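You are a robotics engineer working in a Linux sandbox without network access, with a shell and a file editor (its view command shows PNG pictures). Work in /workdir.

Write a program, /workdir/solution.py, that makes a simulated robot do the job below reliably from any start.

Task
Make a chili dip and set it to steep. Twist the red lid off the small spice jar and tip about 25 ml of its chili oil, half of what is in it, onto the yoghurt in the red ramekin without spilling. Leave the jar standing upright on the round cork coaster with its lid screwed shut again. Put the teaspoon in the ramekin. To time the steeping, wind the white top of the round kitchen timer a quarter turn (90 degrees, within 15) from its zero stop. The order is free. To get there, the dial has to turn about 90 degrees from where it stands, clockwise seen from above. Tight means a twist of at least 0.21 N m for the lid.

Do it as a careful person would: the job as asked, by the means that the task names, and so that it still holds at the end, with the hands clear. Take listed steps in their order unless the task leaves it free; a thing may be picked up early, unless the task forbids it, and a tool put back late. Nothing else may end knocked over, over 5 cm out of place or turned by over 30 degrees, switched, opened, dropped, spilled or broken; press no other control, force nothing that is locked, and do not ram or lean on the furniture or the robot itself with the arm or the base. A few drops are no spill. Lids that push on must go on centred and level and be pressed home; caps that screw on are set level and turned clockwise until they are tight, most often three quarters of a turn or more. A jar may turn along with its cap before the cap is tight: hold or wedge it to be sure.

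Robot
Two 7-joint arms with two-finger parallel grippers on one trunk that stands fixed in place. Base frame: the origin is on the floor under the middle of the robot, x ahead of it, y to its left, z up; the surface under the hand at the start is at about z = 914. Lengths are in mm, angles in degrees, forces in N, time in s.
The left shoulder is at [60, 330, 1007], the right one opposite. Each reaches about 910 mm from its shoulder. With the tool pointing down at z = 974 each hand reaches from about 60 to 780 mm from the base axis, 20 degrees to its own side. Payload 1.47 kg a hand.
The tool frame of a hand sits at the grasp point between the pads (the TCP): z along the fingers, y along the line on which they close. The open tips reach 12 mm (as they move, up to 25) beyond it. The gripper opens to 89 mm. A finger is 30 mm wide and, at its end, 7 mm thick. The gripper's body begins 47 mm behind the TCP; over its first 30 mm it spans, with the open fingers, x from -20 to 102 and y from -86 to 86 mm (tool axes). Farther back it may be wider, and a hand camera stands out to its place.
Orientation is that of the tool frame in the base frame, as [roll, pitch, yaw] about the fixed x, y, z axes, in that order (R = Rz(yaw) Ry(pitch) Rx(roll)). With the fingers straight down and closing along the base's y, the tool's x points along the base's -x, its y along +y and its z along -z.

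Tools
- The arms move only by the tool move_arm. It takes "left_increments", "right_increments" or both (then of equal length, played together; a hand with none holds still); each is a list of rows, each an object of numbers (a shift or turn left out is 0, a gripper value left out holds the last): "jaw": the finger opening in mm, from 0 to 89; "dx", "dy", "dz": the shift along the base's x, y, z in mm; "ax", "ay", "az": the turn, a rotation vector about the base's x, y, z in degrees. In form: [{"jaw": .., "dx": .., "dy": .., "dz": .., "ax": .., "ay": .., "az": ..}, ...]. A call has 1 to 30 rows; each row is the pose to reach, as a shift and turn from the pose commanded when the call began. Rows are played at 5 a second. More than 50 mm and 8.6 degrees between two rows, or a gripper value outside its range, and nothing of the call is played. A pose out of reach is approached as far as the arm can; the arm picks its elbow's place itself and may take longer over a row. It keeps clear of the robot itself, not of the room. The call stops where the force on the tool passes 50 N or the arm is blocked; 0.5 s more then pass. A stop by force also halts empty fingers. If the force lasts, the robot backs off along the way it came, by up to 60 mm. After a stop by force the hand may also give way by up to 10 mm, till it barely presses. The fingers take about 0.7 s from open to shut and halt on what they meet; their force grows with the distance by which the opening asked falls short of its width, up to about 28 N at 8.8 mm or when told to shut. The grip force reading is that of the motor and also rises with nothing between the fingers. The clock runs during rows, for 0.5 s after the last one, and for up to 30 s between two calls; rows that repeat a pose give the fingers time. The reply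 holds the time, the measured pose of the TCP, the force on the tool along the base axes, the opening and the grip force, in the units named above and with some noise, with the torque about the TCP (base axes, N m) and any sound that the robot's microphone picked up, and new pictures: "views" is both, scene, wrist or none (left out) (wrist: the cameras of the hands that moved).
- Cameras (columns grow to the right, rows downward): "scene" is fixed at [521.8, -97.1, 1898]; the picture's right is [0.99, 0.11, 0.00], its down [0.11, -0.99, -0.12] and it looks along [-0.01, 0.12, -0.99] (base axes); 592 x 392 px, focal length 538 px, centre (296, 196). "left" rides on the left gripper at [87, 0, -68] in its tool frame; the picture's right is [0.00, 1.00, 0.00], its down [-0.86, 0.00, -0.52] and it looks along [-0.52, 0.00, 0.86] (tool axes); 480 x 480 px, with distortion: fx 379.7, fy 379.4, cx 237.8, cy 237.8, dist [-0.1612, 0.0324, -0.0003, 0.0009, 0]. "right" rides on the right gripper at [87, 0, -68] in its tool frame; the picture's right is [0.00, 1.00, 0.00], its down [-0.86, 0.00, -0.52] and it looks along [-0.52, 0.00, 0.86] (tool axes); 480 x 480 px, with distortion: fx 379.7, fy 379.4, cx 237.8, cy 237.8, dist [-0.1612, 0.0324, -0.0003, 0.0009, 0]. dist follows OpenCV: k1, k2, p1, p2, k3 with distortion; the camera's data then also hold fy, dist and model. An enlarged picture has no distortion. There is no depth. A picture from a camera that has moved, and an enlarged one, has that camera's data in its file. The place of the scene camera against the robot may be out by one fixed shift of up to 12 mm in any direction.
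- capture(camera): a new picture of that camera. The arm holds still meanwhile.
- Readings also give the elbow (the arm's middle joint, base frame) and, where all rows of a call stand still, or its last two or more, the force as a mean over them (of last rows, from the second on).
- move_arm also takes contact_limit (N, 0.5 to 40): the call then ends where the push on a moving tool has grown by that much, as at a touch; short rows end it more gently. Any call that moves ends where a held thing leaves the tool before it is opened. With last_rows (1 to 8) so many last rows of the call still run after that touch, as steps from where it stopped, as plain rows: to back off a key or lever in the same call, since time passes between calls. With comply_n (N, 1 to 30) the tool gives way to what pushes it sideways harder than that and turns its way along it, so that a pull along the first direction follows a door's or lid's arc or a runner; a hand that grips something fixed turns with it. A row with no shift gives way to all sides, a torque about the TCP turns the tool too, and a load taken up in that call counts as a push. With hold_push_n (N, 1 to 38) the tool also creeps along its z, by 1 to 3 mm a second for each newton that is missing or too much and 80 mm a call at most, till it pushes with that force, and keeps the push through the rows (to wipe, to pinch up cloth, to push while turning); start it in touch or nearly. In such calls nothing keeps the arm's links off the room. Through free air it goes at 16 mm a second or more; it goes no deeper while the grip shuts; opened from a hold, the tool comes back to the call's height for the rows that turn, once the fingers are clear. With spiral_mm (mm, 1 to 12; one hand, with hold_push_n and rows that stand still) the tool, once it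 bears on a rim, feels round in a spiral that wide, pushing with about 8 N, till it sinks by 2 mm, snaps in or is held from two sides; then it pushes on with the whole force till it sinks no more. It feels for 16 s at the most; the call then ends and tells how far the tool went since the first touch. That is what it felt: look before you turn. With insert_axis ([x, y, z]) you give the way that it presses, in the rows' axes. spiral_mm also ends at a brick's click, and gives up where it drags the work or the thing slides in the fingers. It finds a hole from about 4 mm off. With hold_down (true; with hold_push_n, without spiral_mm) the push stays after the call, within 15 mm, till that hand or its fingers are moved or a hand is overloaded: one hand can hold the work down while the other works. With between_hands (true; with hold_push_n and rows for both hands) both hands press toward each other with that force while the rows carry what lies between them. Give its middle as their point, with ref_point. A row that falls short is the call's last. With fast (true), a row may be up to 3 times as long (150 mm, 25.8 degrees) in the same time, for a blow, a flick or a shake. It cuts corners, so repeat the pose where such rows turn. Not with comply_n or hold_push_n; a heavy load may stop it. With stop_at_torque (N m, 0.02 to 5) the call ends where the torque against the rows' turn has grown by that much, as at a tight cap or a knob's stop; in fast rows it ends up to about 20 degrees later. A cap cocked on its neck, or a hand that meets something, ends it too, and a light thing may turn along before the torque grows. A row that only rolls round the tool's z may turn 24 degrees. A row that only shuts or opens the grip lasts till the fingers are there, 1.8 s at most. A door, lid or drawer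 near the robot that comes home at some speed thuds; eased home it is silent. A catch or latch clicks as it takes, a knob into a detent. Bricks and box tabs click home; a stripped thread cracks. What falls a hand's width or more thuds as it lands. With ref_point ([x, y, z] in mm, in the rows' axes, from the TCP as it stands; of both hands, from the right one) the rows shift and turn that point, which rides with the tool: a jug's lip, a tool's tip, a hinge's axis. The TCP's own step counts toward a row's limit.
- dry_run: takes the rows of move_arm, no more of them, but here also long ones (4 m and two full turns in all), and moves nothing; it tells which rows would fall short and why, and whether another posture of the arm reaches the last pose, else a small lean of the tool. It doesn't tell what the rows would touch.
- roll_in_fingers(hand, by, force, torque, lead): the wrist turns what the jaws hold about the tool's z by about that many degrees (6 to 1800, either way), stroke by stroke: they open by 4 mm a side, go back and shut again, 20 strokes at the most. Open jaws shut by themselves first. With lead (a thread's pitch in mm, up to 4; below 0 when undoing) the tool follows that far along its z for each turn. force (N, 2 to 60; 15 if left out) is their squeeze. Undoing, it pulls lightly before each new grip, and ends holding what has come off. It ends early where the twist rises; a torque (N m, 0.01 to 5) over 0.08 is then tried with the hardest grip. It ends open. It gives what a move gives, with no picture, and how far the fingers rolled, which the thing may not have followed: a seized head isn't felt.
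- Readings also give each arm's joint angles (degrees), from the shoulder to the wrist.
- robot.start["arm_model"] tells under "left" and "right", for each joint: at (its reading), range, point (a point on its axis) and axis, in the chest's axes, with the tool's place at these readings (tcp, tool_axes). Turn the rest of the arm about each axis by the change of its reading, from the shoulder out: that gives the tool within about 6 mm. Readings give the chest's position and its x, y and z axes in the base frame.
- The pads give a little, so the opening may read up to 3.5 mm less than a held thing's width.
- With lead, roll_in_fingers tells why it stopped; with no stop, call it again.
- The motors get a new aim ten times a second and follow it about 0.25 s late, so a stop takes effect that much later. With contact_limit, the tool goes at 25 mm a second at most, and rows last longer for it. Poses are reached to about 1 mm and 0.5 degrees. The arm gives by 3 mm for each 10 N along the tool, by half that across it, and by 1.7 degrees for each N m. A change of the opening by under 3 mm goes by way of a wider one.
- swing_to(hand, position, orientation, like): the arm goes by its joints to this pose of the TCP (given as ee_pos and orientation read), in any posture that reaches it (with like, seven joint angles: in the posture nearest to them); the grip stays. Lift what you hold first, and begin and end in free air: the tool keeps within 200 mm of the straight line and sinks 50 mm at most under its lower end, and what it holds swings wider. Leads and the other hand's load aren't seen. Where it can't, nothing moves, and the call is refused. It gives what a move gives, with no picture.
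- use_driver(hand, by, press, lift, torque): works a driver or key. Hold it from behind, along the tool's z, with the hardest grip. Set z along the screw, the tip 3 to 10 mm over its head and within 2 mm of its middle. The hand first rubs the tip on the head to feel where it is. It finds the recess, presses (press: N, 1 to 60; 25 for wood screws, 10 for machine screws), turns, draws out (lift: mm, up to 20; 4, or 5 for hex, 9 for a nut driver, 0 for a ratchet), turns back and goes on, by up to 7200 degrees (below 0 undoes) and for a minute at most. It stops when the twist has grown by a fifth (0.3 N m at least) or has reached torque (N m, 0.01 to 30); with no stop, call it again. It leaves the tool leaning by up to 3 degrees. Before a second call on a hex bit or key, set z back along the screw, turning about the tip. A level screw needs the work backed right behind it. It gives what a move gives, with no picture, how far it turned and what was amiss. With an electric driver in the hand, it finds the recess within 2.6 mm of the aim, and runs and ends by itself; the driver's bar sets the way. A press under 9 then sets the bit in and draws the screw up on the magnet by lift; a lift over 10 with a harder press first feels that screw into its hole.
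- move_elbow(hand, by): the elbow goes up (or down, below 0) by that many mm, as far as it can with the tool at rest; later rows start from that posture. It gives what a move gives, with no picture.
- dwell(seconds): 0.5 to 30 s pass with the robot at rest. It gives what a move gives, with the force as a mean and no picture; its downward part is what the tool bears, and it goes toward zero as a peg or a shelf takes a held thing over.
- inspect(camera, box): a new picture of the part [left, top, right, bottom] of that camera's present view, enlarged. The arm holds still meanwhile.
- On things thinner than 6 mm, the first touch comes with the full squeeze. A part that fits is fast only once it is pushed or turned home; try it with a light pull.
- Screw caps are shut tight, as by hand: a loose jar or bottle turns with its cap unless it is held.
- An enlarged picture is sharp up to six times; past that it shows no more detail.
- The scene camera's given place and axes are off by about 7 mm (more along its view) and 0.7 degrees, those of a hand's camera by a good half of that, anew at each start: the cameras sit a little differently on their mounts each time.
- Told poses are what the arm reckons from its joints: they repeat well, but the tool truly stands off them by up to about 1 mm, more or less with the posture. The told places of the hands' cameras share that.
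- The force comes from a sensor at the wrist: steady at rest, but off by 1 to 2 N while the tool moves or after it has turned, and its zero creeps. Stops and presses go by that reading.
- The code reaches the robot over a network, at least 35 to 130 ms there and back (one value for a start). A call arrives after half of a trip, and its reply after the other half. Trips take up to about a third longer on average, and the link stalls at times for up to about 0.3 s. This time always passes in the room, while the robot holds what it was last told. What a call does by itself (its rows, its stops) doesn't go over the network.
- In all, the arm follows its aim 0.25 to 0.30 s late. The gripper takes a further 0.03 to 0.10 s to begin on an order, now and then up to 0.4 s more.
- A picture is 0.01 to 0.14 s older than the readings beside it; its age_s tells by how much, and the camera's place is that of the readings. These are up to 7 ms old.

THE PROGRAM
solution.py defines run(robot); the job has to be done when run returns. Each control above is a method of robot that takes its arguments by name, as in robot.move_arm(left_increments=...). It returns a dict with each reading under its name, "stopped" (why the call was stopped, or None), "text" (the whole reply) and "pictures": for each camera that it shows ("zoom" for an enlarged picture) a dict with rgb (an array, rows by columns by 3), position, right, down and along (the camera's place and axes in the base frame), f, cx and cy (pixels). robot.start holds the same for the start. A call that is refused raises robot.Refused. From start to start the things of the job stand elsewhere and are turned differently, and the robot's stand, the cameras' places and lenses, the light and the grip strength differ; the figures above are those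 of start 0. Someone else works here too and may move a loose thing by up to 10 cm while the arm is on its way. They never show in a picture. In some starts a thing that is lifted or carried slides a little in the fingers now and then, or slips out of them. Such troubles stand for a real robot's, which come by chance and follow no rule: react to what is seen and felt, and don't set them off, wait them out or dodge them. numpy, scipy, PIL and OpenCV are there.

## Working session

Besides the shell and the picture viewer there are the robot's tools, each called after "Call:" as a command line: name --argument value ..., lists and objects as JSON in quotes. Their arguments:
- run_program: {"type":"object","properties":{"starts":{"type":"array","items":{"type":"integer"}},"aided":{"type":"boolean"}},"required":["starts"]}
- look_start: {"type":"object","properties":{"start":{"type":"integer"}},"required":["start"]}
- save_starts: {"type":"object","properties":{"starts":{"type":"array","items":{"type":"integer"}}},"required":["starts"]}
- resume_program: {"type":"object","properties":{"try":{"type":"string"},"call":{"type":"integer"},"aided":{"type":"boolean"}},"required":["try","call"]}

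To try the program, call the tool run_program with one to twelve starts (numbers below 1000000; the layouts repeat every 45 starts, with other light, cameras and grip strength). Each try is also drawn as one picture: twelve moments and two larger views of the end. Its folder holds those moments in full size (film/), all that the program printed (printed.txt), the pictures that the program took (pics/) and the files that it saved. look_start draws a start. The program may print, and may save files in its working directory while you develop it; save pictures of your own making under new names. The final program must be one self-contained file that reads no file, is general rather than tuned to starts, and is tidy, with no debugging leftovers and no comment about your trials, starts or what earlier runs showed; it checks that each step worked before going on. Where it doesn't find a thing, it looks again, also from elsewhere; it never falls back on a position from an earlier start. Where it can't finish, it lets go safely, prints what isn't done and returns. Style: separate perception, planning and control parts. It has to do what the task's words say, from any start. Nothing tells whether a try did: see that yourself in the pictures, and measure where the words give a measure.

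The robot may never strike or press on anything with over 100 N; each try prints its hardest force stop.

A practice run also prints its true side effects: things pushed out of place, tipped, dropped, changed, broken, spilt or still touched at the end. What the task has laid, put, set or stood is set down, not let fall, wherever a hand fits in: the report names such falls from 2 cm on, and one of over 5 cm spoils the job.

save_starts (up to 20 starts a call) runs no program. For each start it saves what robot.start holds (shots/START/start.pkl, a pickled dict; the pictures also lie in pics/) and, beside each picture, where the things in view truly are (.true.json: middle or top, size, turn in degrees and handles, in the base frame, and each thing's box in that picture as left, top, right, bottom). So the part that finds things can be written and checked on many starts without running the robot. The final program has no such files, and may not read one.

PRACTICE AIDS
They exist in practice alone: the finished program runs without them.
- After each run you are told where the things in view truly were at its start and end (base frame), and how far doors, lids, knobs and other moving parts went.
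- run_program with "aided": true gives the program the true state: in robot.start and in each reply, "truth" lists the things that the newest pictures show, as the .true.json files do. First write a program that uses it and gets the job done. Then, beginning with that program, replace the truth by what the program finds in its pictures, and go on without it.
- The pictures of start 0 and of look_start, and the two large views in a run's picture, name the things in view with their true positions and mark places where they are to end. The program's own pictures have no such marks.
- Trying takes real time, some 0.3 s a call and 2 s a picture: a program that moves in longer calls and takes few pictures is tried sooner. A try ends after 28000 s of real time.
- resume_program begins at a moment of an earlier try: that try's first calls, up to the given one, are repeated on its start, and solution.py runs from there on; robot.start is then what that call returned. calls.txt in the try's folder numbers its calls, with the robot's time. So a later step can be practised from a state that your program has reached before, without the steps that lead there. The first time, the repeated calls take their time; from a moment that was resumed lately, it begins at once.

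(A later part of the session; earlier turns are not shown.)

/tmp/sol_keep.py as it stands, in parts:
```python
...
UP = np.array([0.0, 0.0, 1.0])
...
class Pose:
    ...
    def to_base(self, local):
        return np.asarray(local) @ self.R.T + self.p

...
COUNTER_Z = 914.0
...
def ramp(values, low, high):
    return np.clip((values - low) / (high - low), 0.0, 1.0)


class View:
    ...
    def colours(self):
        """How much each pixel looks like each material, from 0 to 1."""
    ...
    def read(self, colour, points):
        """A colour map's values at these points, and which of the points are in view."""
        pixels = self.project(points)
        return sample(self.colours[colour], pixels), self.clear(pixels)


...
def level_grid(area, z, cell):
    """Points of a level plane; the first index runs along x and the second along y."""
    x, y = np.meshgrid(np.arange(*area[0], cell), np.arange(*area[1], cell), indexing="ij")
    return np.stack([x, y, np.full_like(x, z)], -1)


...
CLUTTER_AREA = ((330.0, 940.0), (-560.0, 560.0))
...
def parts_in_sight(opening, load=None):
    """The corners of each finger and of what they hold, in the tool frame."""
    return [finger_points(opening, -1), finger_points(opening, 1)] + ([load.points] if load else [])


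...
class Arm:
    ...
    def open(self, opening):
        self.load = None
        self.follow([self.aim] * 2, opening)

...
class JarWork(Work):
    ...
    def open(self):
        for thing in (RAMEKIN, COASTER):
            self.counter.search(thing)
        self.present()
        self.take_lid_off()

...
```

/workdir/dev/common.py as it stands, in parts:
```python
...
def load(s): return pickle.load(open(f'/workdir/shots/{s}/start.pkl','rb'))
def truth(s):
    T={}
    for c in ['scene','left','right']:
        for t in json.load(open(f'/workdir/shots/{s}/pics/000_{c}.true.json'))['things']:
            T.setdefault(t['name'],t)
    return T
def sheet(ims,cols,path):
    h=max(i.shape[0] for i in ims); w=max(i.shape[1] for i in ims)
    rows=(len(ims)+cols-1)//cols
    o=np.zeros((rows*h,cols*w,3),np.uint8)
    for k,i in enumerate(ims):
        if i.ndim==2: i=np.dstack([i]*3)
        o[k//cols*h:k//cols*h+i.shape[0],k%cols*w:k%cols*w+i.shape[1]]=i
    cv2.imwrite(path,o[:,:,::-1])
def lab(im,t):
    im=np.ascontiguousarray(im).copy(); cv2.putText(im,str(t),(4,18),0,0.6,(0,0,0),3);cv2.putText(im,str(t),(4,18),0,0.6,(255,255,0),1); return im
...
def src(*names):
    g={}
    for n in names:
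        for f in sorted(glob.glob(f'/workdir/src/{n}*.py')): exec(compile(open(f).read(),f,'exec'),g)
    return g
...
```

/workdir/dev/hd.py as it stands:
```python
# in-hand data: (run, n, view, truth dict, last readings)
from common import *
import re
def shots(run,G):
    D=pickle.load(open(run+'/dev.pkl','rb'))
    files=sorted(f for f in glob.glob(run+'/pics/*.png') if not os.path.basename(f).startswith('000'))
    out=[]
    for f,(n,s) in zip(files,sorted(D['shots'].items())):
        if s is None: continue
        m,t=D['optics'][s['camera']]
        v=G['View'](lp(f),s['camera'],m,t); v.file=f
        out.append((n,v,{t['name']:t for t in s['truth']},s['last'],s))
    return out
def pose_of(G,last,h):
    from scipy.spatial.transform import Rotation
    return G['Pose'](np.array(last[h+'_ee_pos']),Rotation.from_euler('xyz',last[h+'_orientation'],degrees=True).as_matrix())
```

```bash
cd /workdir/dev && cat > t16.py <<'E'
from hd import *
G=src('p0','p1','p2','p3','p4'); globals().update({k:v for k,v in G.items() if not k.startswith('__')})
ims=[]
for run in ['019_start3','018_start11','017_start39']:
    S=shots('/workdir/runs/'+run,G)[:6]
    ims+=[lab(cv2.resize(v.rgb,None,fx=.62,fy=.62,interpolation=cv2.INTER_AREA),run+' %d'%k) for k,(n,v,T,last,s) in enumerate(S)]
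sheet(ims,6,'/workdir/view/a.png')
E
python3 t16.py
```

```text
(no output)
```

View /workdir/view/a.png

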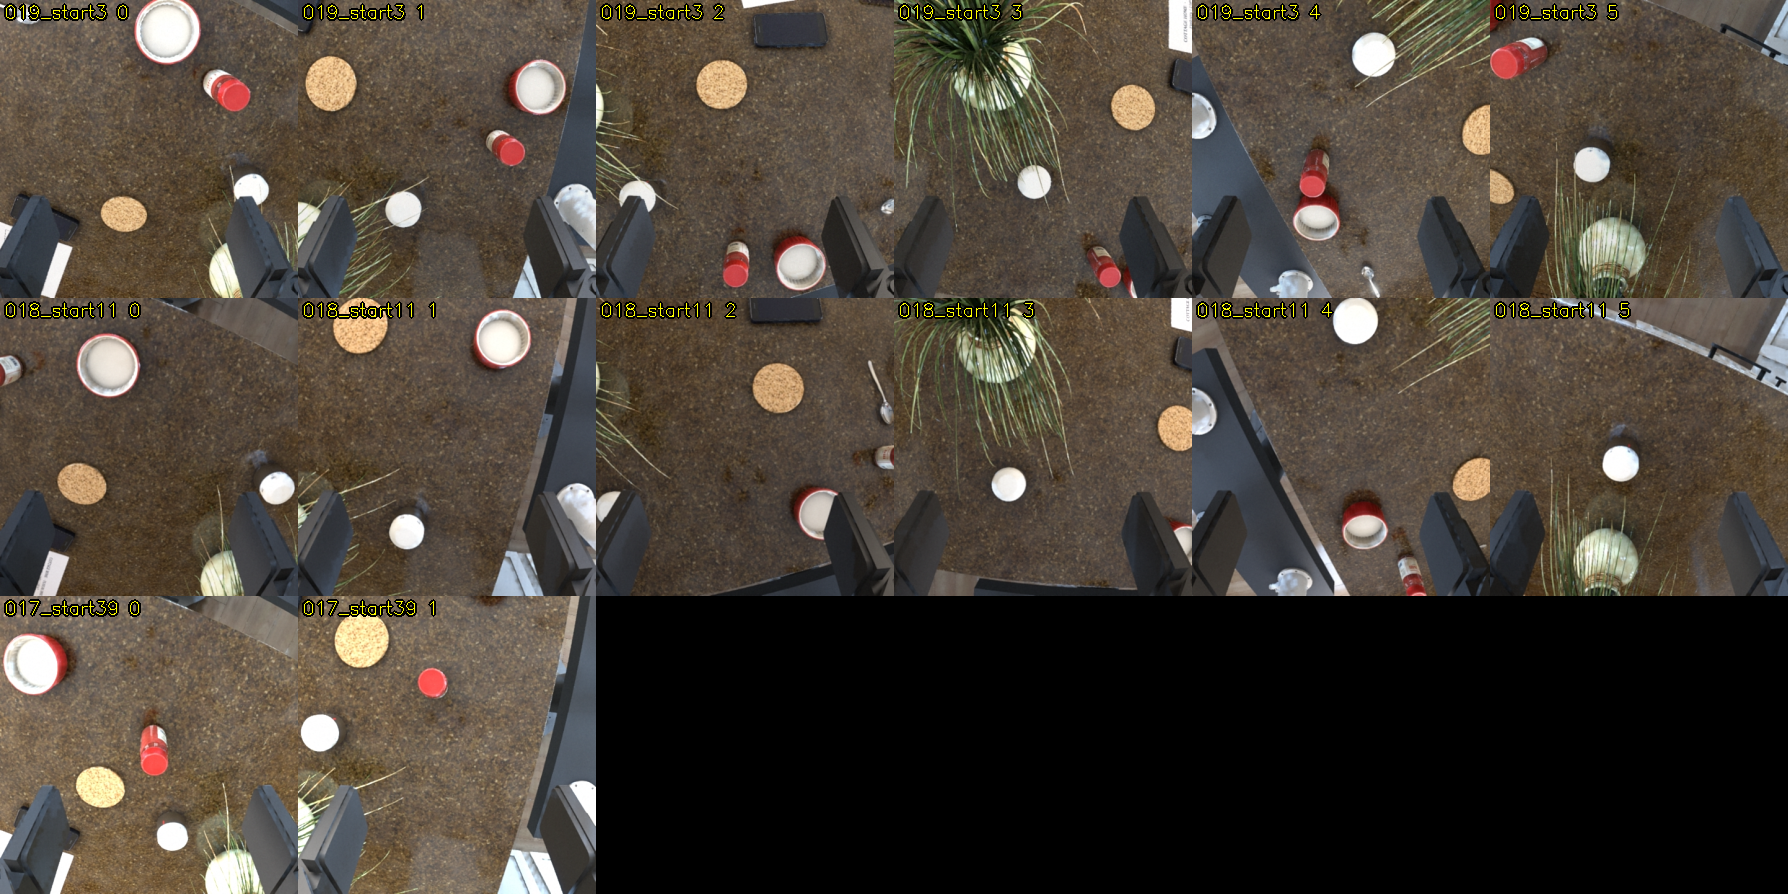

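```bash
cd /workdir/dev && cat > t17.py <<'E'
from hd import *
import sys,time
G=src('p0','p1','p2','p3','p4'); globals().update({k:v for k,v in G.items() if not k.startswith('__')})
def leafmap(v):
    sm=cv2.GaussianBlur(v.rgb.astype(np.float32),(0,0),0.6)
    r,g,b=np.moveaxis(np.log((sm+8)/(v.tint+8)),-1,0)
    warm,cool=r-g,b-g
    return (ramp(warm,-0.12,-0.25)*ramp(cool,0.12,0.02)).astype(np.float32)
ims=[]
for run in ['019_start3','018_start11','018_start12']:
    S=shots('/workdir/runs/'+run,G)[:6]
    for k,(n,v,T,last,s) in enumerate(S):
        m=leafmap(v); im=v.rgb//2; im[m>0.5]=(255,0,255)
        ims.append(lab(cv2.resize(im,None,fx=.62,fy=.62,interpolation=cv2.INTER_AREA),run+' %d'%k))
sheet(ims,6,'/workdir/view/a.png')
E
python3 t17.py
```

```text
(no output)
```

View /workdir/view/a.png

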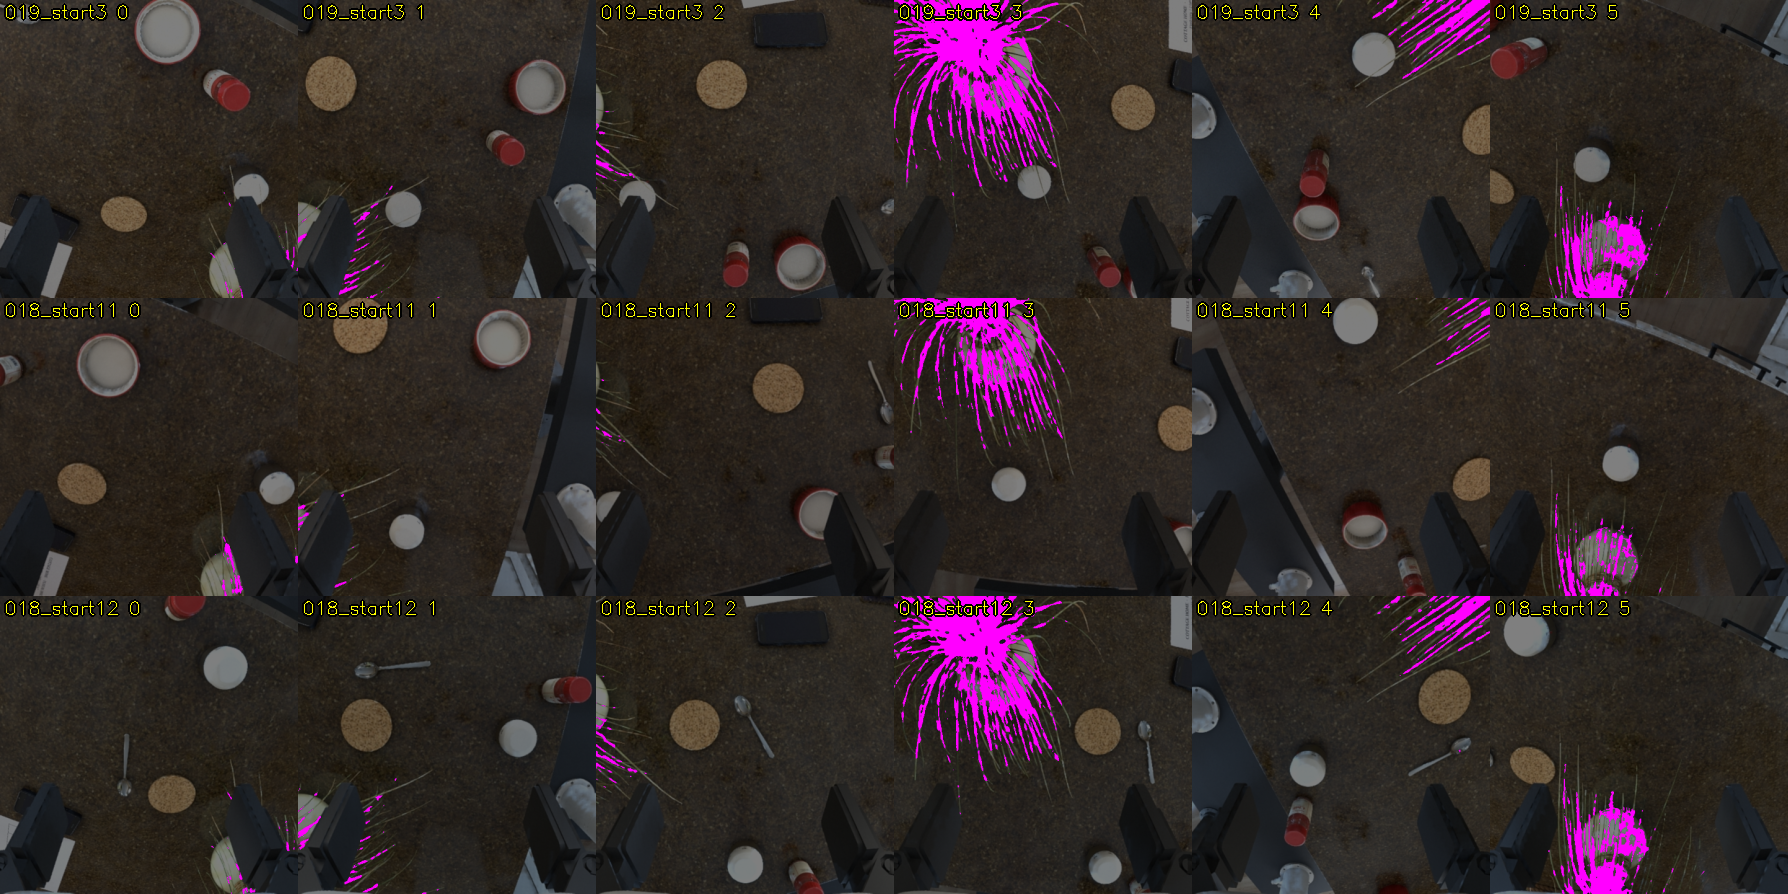

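```bash
cd /workdir/dev && cat > t17.py <<'E'
from hd import *
import sys,time
np.set_printoptions(precision=0,suppress=True,linewidth=200)
G=src('p0','p1','p2','p3','p4'); globals().update({k:v for k,v in G.items() if not k.startswith('__')})
def leafmap(v):
    sm=cv2.GaussianBlur(v.rgb.astype(np.float32),(0,0),0.6)
    r,g,b=np.moveaxis(np.log((sm+8)/(v.tint+8)),-1,0)
    warm,cool=r-g,b-g
    return cv2.blur((ramp(warm,-0.08,-0.2)*ramp(cool,0.12,0.02)).astype(np.float32),(25,25))
def vase(s):
    T=truth(s); A=[t for c in ['scene','left','right'] for t in json.load(open(f'/workdir/shots/{s}/pics/000_{c}.true.json'))['things']]
    ref=[t for t in A if 'grass' in t['name'] and 'axis' in t and abs(t['axis'][0]-0.31)<0.02 and abs(t['axis'][1]+0.95)<0.02]
    if 'succulent' in T: return np.array(T['succulent']['centre'][:2])+[118,728]
    if ref: return np.array(ref[0]['pivot'][:2])+[15,5]
    return np.zeros(2)
ims=[]
for run in sorted(glob.glob('/workdir/runs/01[89]*')):
    S=shots(run,G)[:12]; V=[]
    for n,v,T,last,s in S:
        P=pose_of(G,last,v.camera); v.blockers=[P.to_base(p) for p in parts_in_sight(89)]; v.colours['leaf']=leafmap(v); V.append(v)
    s=int(run.split('start')[1]); c=vase(s)
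    grid=level_grid(CLUTTER_AREA,COUNTER_Z,10.); out=[]
    for h in (130,):
        R=[v.read('leaf',grid+h*UP) for v in V]
        green=sum((a>0.06)&b for a,b in R); wit=sum(b for a,b in R)
        m=(green>=2)&(green>=0.6*wit)
        lb,n=ndimage.label(m); sizes=np.bincount(lb.ravel())[1:]; k=sizes.argmax()+1
        out.append((sorted(sizes.tolist())[::-1][:3],grid[lb==k][:,:2].mean(0)-c))
        im=np.dstack([m*120+(lb==k)*135,np.clip(wit*30,0,255),np.clip(green*60,0,255)]).astype(np.uint8); i,j=((c-[330,-560])/10).astype(int); im[i,j]=255
        ims.append(lab(cv2.resize(im[::-1,::-1],None,fx=3,fy=3,interpolation=0),s))
    print(run[-11:],c,out)
sheet(ims,5,'/workdir/view/a.png')
E
python3 t17.py
```

```text
/018_start1 [718. 408.] [([532, 41, 37], array([-41., -25.]))]
018_start10 [718. 408.] [([534, 75, 51], array([-42., -29.]))]
018_start11 [768. 408.] [([412, 41, 24], array([-74., -36.]))]
018_start12 [718. 408.] [([610, 49, 47], array([-34., -16.]))]
018_start13 [718. 408.] [([554, 56, 47], array([-39., -25.]))]
018_start14 [718. 358.] [([528, 54, 29], array([-49., -26.]))]
018_start20 [768. 408.] [([412, 43, 28], array([-75., -35.]))]
/018_start3 [718. 408.] [([556, 64, 48], array([-45., -28.]))]
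018_start43 [718. 458.] [([450, 87, 79], array([-56., -23.]))]
/018_start5 [718. 408.] [([558, 63, 46], array([-42., -28.]))]
/018_start6 [718. 408.] [([526, 56, 44], array([-51., -31.]))]
/018_start7 [768. 458.] [([387, 89, 52], array([-79., -35.]))]
019_start10 [718. 408.] [([541, 77, 53], array([-44., -28.]))]
019_start13 [718. 408.] [([522, 56, 45], array([-41., -28.]))]
019_start20 [768. 408.] [([413, 40, 26], array([-76., -36.]))]
/019_start3 [718. 408.] [([561, 65, 50], array([-46., -32.]))]
019_start43 [718. 458.] [([465, 81, 79], array([-54., -24.]))]
/019_start6 [718. 408.] [([543, 60, 43], array([-49., -27.]))]
```

View /workdir/view/a.png

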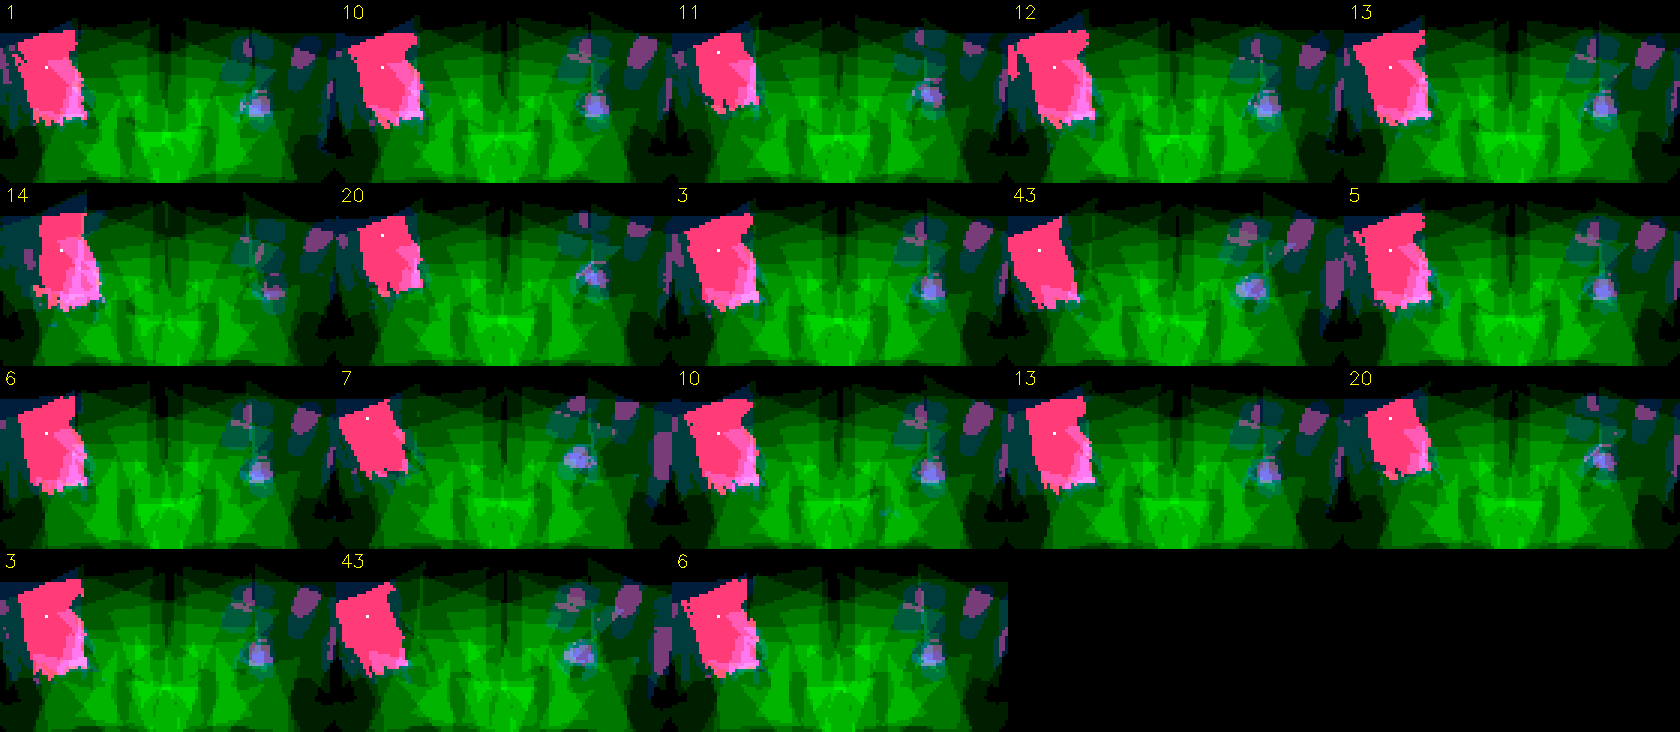

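```bash
cd /workdir && grep -H "MOVED" runs/01[789]*/log.txt | grep -v " lid \| teaspoon .* 9[4-9][0-9]\.\] tilt\|spice jar" | cut -c1-170 | head -30; echo; grep -H "slipped\|left the\|leaves the\|no longer" runs/01[789]*/log.txt | cut -c1-330 | head; grep -H "MOVED spice jar" runs/01[789]*/log.txt | cut -c1-150 | awk 'NR<40'
```

```text
runs/018_start13/log.txt:      MOVED kitchen timer [304.  93. 931.] -> [297.  94. 931.] tilt 0
runs/019_start20/log.txt:      MOVED teaspoon [ 697. -152.  921.] -> [ 694. -185.  921.] tilt 0
runs/019_start3/log.txt:      MOVED round vase [730. 410. 994.] -> [735. 419. 995.] tilt 14
runs/019_start3/log.txt:      MOVED kitchen timer [518. 309. 931.] -> [527. 312. 931.] tilt 0
runs/019_start3/log.txt:      MOVED round vase [735. 419. 995.] -> [729. 415. 994.] tilt 10
runs/019_start3/log.txt:      MOVED kitchen timer [527. 312. 931.] -> [533. 315. 931.] tilt 0
runs/019_start3/log.txt:      MOVED round vase [729. 415. 994.] -> [734. 411. 995.] tilt 12
runs/019_start43/log.txt:      MOVED teaspoon [ 455. -191.  921.] -> [ 354. -203.  921.] tilt 13

runs/018_start10/log.txt:   51 t99 l n16  p[432.4, 19.0, 1146.1] o[-179.9, -0.1, -125.1] F[-0.2, 0.0, 0.0] T[0.01, -0.03, 0.0] w0.0 j7 -85.7 stopped in row 10 (left hand): the held thing left the tool; the commanded pose is now the measured one
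runs/018_start10/log.txt:! fetch_standing_jar Slipped('the jar slipped out of the left hand')
runs/018_start10/log.txt:! bring_jar_to_station Slipped('the jar slipped out of the left hand')
runs/018_start10/log.txt:! run Slipped('the jar slipped out of the left hand')
runs/018_start10/log.txt:    raise Slipped(f"the {lost.name} slipped out of the {self.name} hand")
runs/018_start10/log.txt:<run_path>.Slipped: the jar slipped out of the left hand
runs/018_start12/log.txt:   185 t352 l n30  p[392.9, -221.0, 1127.5] o[178.3, -18.7, -89.5] F[-1.8, -1.4, 0.0] T[0.12, -0.19, 0.05] w0.0 j7 -33.8 heard: thud stopped in row 28 (left hand): the held thing left the tool; the commanded pose is now the measured one
runs/018_start12/log.txt:! approach Slipped('the teaspoon slipped out of the left hand')
runs/018_start12/log.txt:! put_spoon_in Slipped('the teaspoon slipped out of the left hand')
runs/018_start12/log.txt:! run Slipped('the teaspoon slipped out of the left hand')
runs/019_start10/log.txt:      MOVED spice jar [485. 235. 996.] -> [485. 235. 970.] tilt 0
runs/019_start13/log.txt:      MOVED spice jar [565.  -4. 995.] -> [566.  -4. 970.] tilt 0
runs/019_start20/log.txt:      MOVED spice jar [785. 119. 995.] -> [786. 118. 970.] tilt 0
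runs/019_start3/log.txt:      MOVED spice jar [690. 108. 994.] -> [691. 108. 970.] tilt 0
runs/019_start43/log.txt:      MOVED spice jar [691. 150. 993.] -> [691. 149. 970.] tilt 0
runs/019_start6/log.txt:      MOVED spice jar [456. -24. 995.] -> [456. -24. 970.] tilt 0
```

```bash
cd /workdir && grep -n "MOVED teaspoon" -B14 -A8 runs/019_start43/log.txt | cut -c1-230 | head -60; grep -n "MOVED teaspoon" -B22 runs/019_start20/log.txt | cut -c1-260 | head -40; grep -n "left the tool" -B6 runs/018_start10/log.txt runs/018_start12/log.txt | cut -c1-250; cat runs/018_start10/printed.txt | tail -12 | cut -c1-400
```

```text
413-> free_hands()
414-> put_in_ramekin()
415-> pick_up()
416-> approach(teaspoon, (.,.))
417-< choose = (left,opt(0 P[ 443.7 -207.3  938.7]y53s[0. 0.] w108 m26))
418-   275 t504 l n19  p[443.1, -207.3, 1068.1] o[-173.1, -2.2, -126.7] F[2.1, -0.2, 0.3] T[-0.04, 0.28, -0.02] w88.7 j7 -78.0
419-   277 capture left t505
420-< note(ramekin) = None
421-< note_near(ramekin) = None
422-< note(teaspoon) = P[ 454.5 -191.1  914. ]y54z[ 0.   0.  57.3]
423-< note_near(teaspoon) = P[ 454.5 -191.1  914. ]y54z[ 0.   0.  57.3]
424-   278 t507 l n2  p[443.0, -207.3, 1068.4] o[-173.1, -2.3, -126.8] F[1.6, 0.2, 0.2] T[-0.1, 0.22, -0.01] w29.6 j7 -78.0
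425-   279 t511 l n19 {'contact_limit': 6.0} p[441.8, -207.7, 978.0] o[-180.0, -0.4, -126.6] F[-0.3, -0.4, -0.2] T[0.06, -0.05, 0.0] w29.6 j7 -78.1
426-   281 capture left t512
427:      MOVED teaspoon [ 455. -191.  921.] -> [ 354. -203.  921.] tilt 13
428-< note(ramekin) = None
429-< note_near(ramekin) = None
430-< note(teaspoon) = P[ 353.6 -204.   914. ]y45z[ 0.   0.  57.3]
431-< note_near(teaspoon) = P[ 353.6 -204.   914. ]y45z[ 0.   0.  57.3]
432-< choose = (left,opt(0 P[ 339.5 -218.2  938.7]y45s[0. 0.] w108 m69))
433-   283 t515 l n11  p[339.2, -218.3, 1068.0] o[179.7, -0.1, -134.6] F[0.6, -0.6, 0.0] T[0.08, 0.09, 0.0] w88.4 j7 -76.7
434-   285 capture left t516
435-< note(ramekin) = P[412.7 -22.6 914. ]y0z[ 0.   0.  57.3]
--
484-   305 t554 l n15  p[399.0, -48.3, 1042.7] o[179.9, -42.3, -120.2] F[-0.2, 0.3, -0.1] T[-0.03, -0.01, 0.05] w8.0 j7 -106.2
485-   307 capture left t555
486-      SLID teaspoon in left off [ 0.2 -0.5 -1. ] tilt 45 expected 42
487-< note(ramekin) = None
488-< note_near(ramekin) = None
489-< approach = (left,P[399.  -48.8 992.9]y60s[ 0.1 42. ])
490-   308 t561 l n28 {'contact_limit': 1.5} p[398.8, -48.9, 994.9] o[179.8, -42.3, -120.1] F[0.1, 0.1, -0.3] T[-0.02, 0.02, -0.01] w8.0 j7 -111.8 stopped in row 26 (left hand): the force on the tool changed by as much as was aske
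491-   309 t562 l n2  p[399.0, -49.2, 995.7] o[179.9, -42.3, -120.2] F[0.0, 0.1, -0.2] T[-0.02, 0.01, 0.0] w20.4 j7 -111.7
492-   310 t564 l n5  p[411.3, -28.0, 1021.6] o[179.9, -42.3, -120.1] F[-0.1, 0.0, 0.0] T[0.0, -0.01, 0.01] w20.4 j7 -110.5
493-   311 t566 l n2  p[411.3, -28.2, 1021.5] o[179.9, -42.3, -120.1] F[-0.1, 0.1, -0.2] T[-0.02, -0.01, 0.01] w88.7 j7 -110.5
494-> is_in_ramekin(left, 59.81)
495-< clear_look(left, [413.1 -24.3 960. ], 100.00, [[-0.5 -0.9  0. ]  [-0.9  0.5  0. ]  [ 0.   0.  -1. ]]) = P[ 397.3  -51.5 1089.1]y60s[0. 0.]
496-   312 t569 l n12  p[397.7, -51.2, 1090.2] o[-179.7, 0.1, -119.9] F[-0.3, -0.2, -0.1] T[0.05, -0.07, -0.01] w88.7 j7 -74.0
497-   314 capture left t570
498:      MOVED teaspoon [ 401.  -46. 1016.] -> [397. -52. 956.] tilt 29
499-< note(ramekin) = P[412.5 -24.  914. ]y0z[ 0.   0.  57.3]
500-< note_near(ramekin) = P[412.5 -24.  914. ]y0z[ 0.   0.  57.3]
501-< note(teaspoon) = None
502-< handle_over_rim(P[412.5 -24.  914. ]y0z[ 0.   0.  57.3]) = True
503-< is_in_ramekin = True
504-   315 t574 l n16  p[270.1, 400.7, 1250.7] o[-179.8, 0.2, -109.9] F[-0.5, -0.6, -0.2] T[0.11, -0.11, -0.01] w88.7 j7 -80.1
505-> free_hands()
506-> wind()
249-   174 t351 r n25 {'contact_limit': 3.0} p[695.5, -180.9, 939.7] o[-179.6, 0.0, 86.2] F[-0.4, 0.3, 0.5] T[-0.03, -0.02, 0.0] w29.6 j7 -75.9 stopped in row 24 (right hand): the force on the tool changed by as much as was asked; the commanded pose now lies o
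250-   175 t352 r n1  p[694.5, -180.9, 939.5] o[-179.6, 0.0, 86.2] F[0.2, -0.2, 0.1] T[0.01, 0.01, -0.01] w29.6 j7 -75.9
251-   176 t354 r n3  p[694.5, -180.7, 939.7] o[-179.6, 0.0, 86.2] F[0.0, 0.1, 0.0] T[-0.02, 0.02, -0.01] w8.7 j7 -75.8
252-< pick_up = right
253-> approach(ramekin, (.,.))
254-< choose = (right,opt(0 P[392.7 -68.4 998.3]y-75s[ -0.4 -42. ] w113 m150))
255-< clear_look(right, [383.7 -35.7 954. ], 55.00, [[-0.3  1.   0. ]  [ 1.   0.3  0. ]  [ 0.   0.  -1. ]]) = P[ 462.6   17.8 1083.1]y-75s[0. 0.]
256-   178 t357 r n23  p[687.8, -174.3, 1069.4] o[174.9, -1.5, 86.9] F[-0.2, 1.1, -0.4] T[-0.11, -0.03, 0.0] w0.0 j7 -74.9 stopped in row 12 (right hand): the held thing left the tool; the commanded pose is now the measured one
257-! approach Trouble('the teaspoon slipped out of the right hand')
258-> withdraw()
259-   179 t358 l n1  p[269.8, 399.7, 1249.5] o[-179.9, -0.1, -110.2] F[0.9, 0.0, 0.2] T[0.01, 0.13, 0.04] w88.7 j7 -113.9
260-   180 t359 r n2  p[688.7, -176.3, 1070.0] o[174.8, -1.4, 86.7] F[0.1, 0.1, -0.1] T[-0.02, 0.01, 0.0] w29.9 j7 -74.9
261-   181 t362 r n8  p[682.5, -177.3, 1139.4] o[168.9, -3.4, 87.0] F[0.2, 0.5, -0.2] T[-0.07, 0.0, -0.01] w29.9 j7 -74.6
262-   182 t365 r n15  p[271.1, -402.2, 1250.6] o[179.7, 0.1, 109.8] F[-0.2, 0.5, 0.1] T[-0.07, -0.04, 0.0] w29.9 j7 -111.4
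263-> put_in_ramekin()
264-> pick_up()
265-> approach(teaspoon, (.,.))
266-> tour()
267-   183 t366 r n1  p[271.4, -402.1, 1250.7] o[179.7, 0.1, 109.8] F[-0.1, 0.4, 0.1] T[-0.05, -0.02, 0.0] w29.9 j7 -111.4
268-   184 t367 l n1  p[270.1, 400.1, 1250.1] o[-179.9, -0.1, -110.2] F[0.7, -0.1, 0.0] T[0.01, 0.1, 0.03] w88.7 j7 -113.9
269-   185 t370 l n13  p[420.1, 59.8, 1229.6] o[-179.9, -5.0, -160.0] F[1.1, 0.3, 0.7] T[-0.05, 0.14, 0.05] w88.7 j7 -123.5
270-   187 capture left t371
271:      MOVED teaspoon [ 697. -152.  921.] -> [ 694. -185.  921.] tilt 0
--
317-> approach(ramekin, (.,.))
318-< choose = (right,opt(0 P[397.7 -59.5 992.3]y-59s[ -0.4 -42. ] w98 m184))
319-< clear_look(right, [383.7 -35.7 954. ], 55.00, [[-0.5  0.9  0. ]  [ 0.9  0.5  0. ]  [ 0.   0.  -1. ]]) = P[ 279.8  -36.6 1117.4]y-59s[0. 0.]
320-   240 t474 r n27  p[279.4, -36.8, 1116.7] o[179.9, 0.0, 120.1] F[-0.1, 0.4, -0.2] T[-0.05, -0.02, 0.0] w8.1 j7 -70.1
321-   242 capture right t476
322-      held teaspoon in right off [ 0.6  0.5 -0.4] tilt 1 expected 0
323-< note(ramekin) = P[381.9 -36.5 914. ]y0z[ 0.   0.  57.3]
324-< note_near(ramekin) = P[381.9 -36.5 914. ]y0z[ 0.   0.  57.3]
325-   243 t479 r n14  p[396.1, -61.0, 1041.6] o[-179.7, 42.0, 120.3] F[-0.3, 0.8, 0.4] T[0.02, 0.02, 0.02] w8.1 j7 -55.4
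326-   245 capture right t480
327-      SLID teaspoon in right off [ 0.9 -0.3  1.6] tilt 45 expected 42
328-< note(ramekin) = None
329-< note_near(ramekin) = P[381.9 -36.5 914. ]y0z[ 0.   0.  57.3]
330-< approach = (right,P[395.9 -60.4 992.3]y-59s[ -0.4 -42. ])
331-   246 t486 r n28 {'contact_limit': 1.5} p[396.6, -60.9, 1002.5] o[-179.6, 42.0, 120.4] F[0.2, -0.1, -0.1] T[0.02, 0.03, -0.01] w8.1 j7 -52.2 stopped in row 22 (right hand): the force on the tool changed by as much as was asked; the commanded pose now lies
332-   247 t487 r n2  p[395.7, -60.7, 1002.4] o[-179.6, 42.0, 120.4] F[0.0, -0.3, 0.0] T[0.04, 0.0, 0.02] w20.3 j7 -52.1
runs/018_start10/log.txt-50-< note(jar) = P[433.1  18.9 914. ]y0z[ 0.   0.  57.3]
runs/018_start10/log.txt-51-< approach = (left,P[ 433.1   18.9 1023. ]y55s[0. 0.])
runs/018_start10/log.txt-52-> grasp(left, P[ 433.1   18.9 1023. ]y55s[0. 0.], 39.00, jar's lid)
runs/018_start10/log.txt-53-   49 t95 l n6 {'contact_limit': 6.0} p[433.3, 18.8, 1023.2] o[-180.0, 0.1, -125.0] F[0.0, -0.1, -0.1] T[0.02, -0.01, 0.0] w74.8 j7 -85.3
runs/018_start10/log.txt-54-> shut_on(left, 39.00, jar's lid)
runs/018_start10/log.txt-55-   50 t97 l n3  p[433.4, 18.8, 1023.4] o[-179.9, 0.1, -125.0] F[-0.1, 0.0, 0.1] T[0.0, -0.02, 0.0] w38.4 j7 -85.3
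runs/018_start10/log.txt:56:   51 t99 l n16  p[432.4, 19.0, 1146.1] o[-179.9, -0.1, -125.1] F[-0.2, 0.0, 0.0] T[0.01, -0.03, 0.0] w0.0 j7 -85.7 stopped in row 10 (left hand): the held thing left the tool; the commanded pose is now the measured one
--
runs/018_start12/log.txt-294-   181 t343 l n12 {'contact_limit': 3.0} p[551.0, 66.7, 939.2] o[-179.9, 0.2, -165.1] F[-0.2, 0.1, 0.6] T[0.0, -0.02, 0.0] w29.6 j7 -134.9 stopped in row 10 (left hand): the force on the tool changed by as much as was ask
runs/018_start12/log.txt-295-   182 t344 l n1  p[550.5, 66.8, 940.8] o[-179.9, 0.2, -165.1] F[-0.1, 0.2, 0.2] T[-0.03, -0.02, 0.0] w29.6 j7 -135.0
runs/018_start12/log.txt-296-> shut_on(left, 8.00, teaspoon)
runs/018_start12/log.txt-297-   183 t346 l n3  p[550.5, 66.8, 940.8] o[-179.9, 0.2, -165.1] F[0.2, 0.1, 0.2] T[-0.02, 0.04, 0.0] w8.5 j7 -135.0
runs/018_start12/log.txt-298-> approach(ramekin, (.))
runs/018_start12/log.txt-299-< choose = (left,opt(5 P[ 422.  -351.5  994.7]y120s[-0.2 34.8] w182 m50))
runs/018_start12/log.txt:300:   185 t352 l n30  p[392.9, -221.0, 1127.5] o[178.3, -18.7, -89.5] F[-1.8, -1.4, 0.0] T[0.12, -0.19, 0.05] w0.0 j7 -33.8 heard: thud stopped in row 28 (left hand): the held thing left the tool; the commanded pose is now t
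<run_path>.Slipped: the jar slipped out of the left hand
sim time 99.4 calls 51 cpu 6
```

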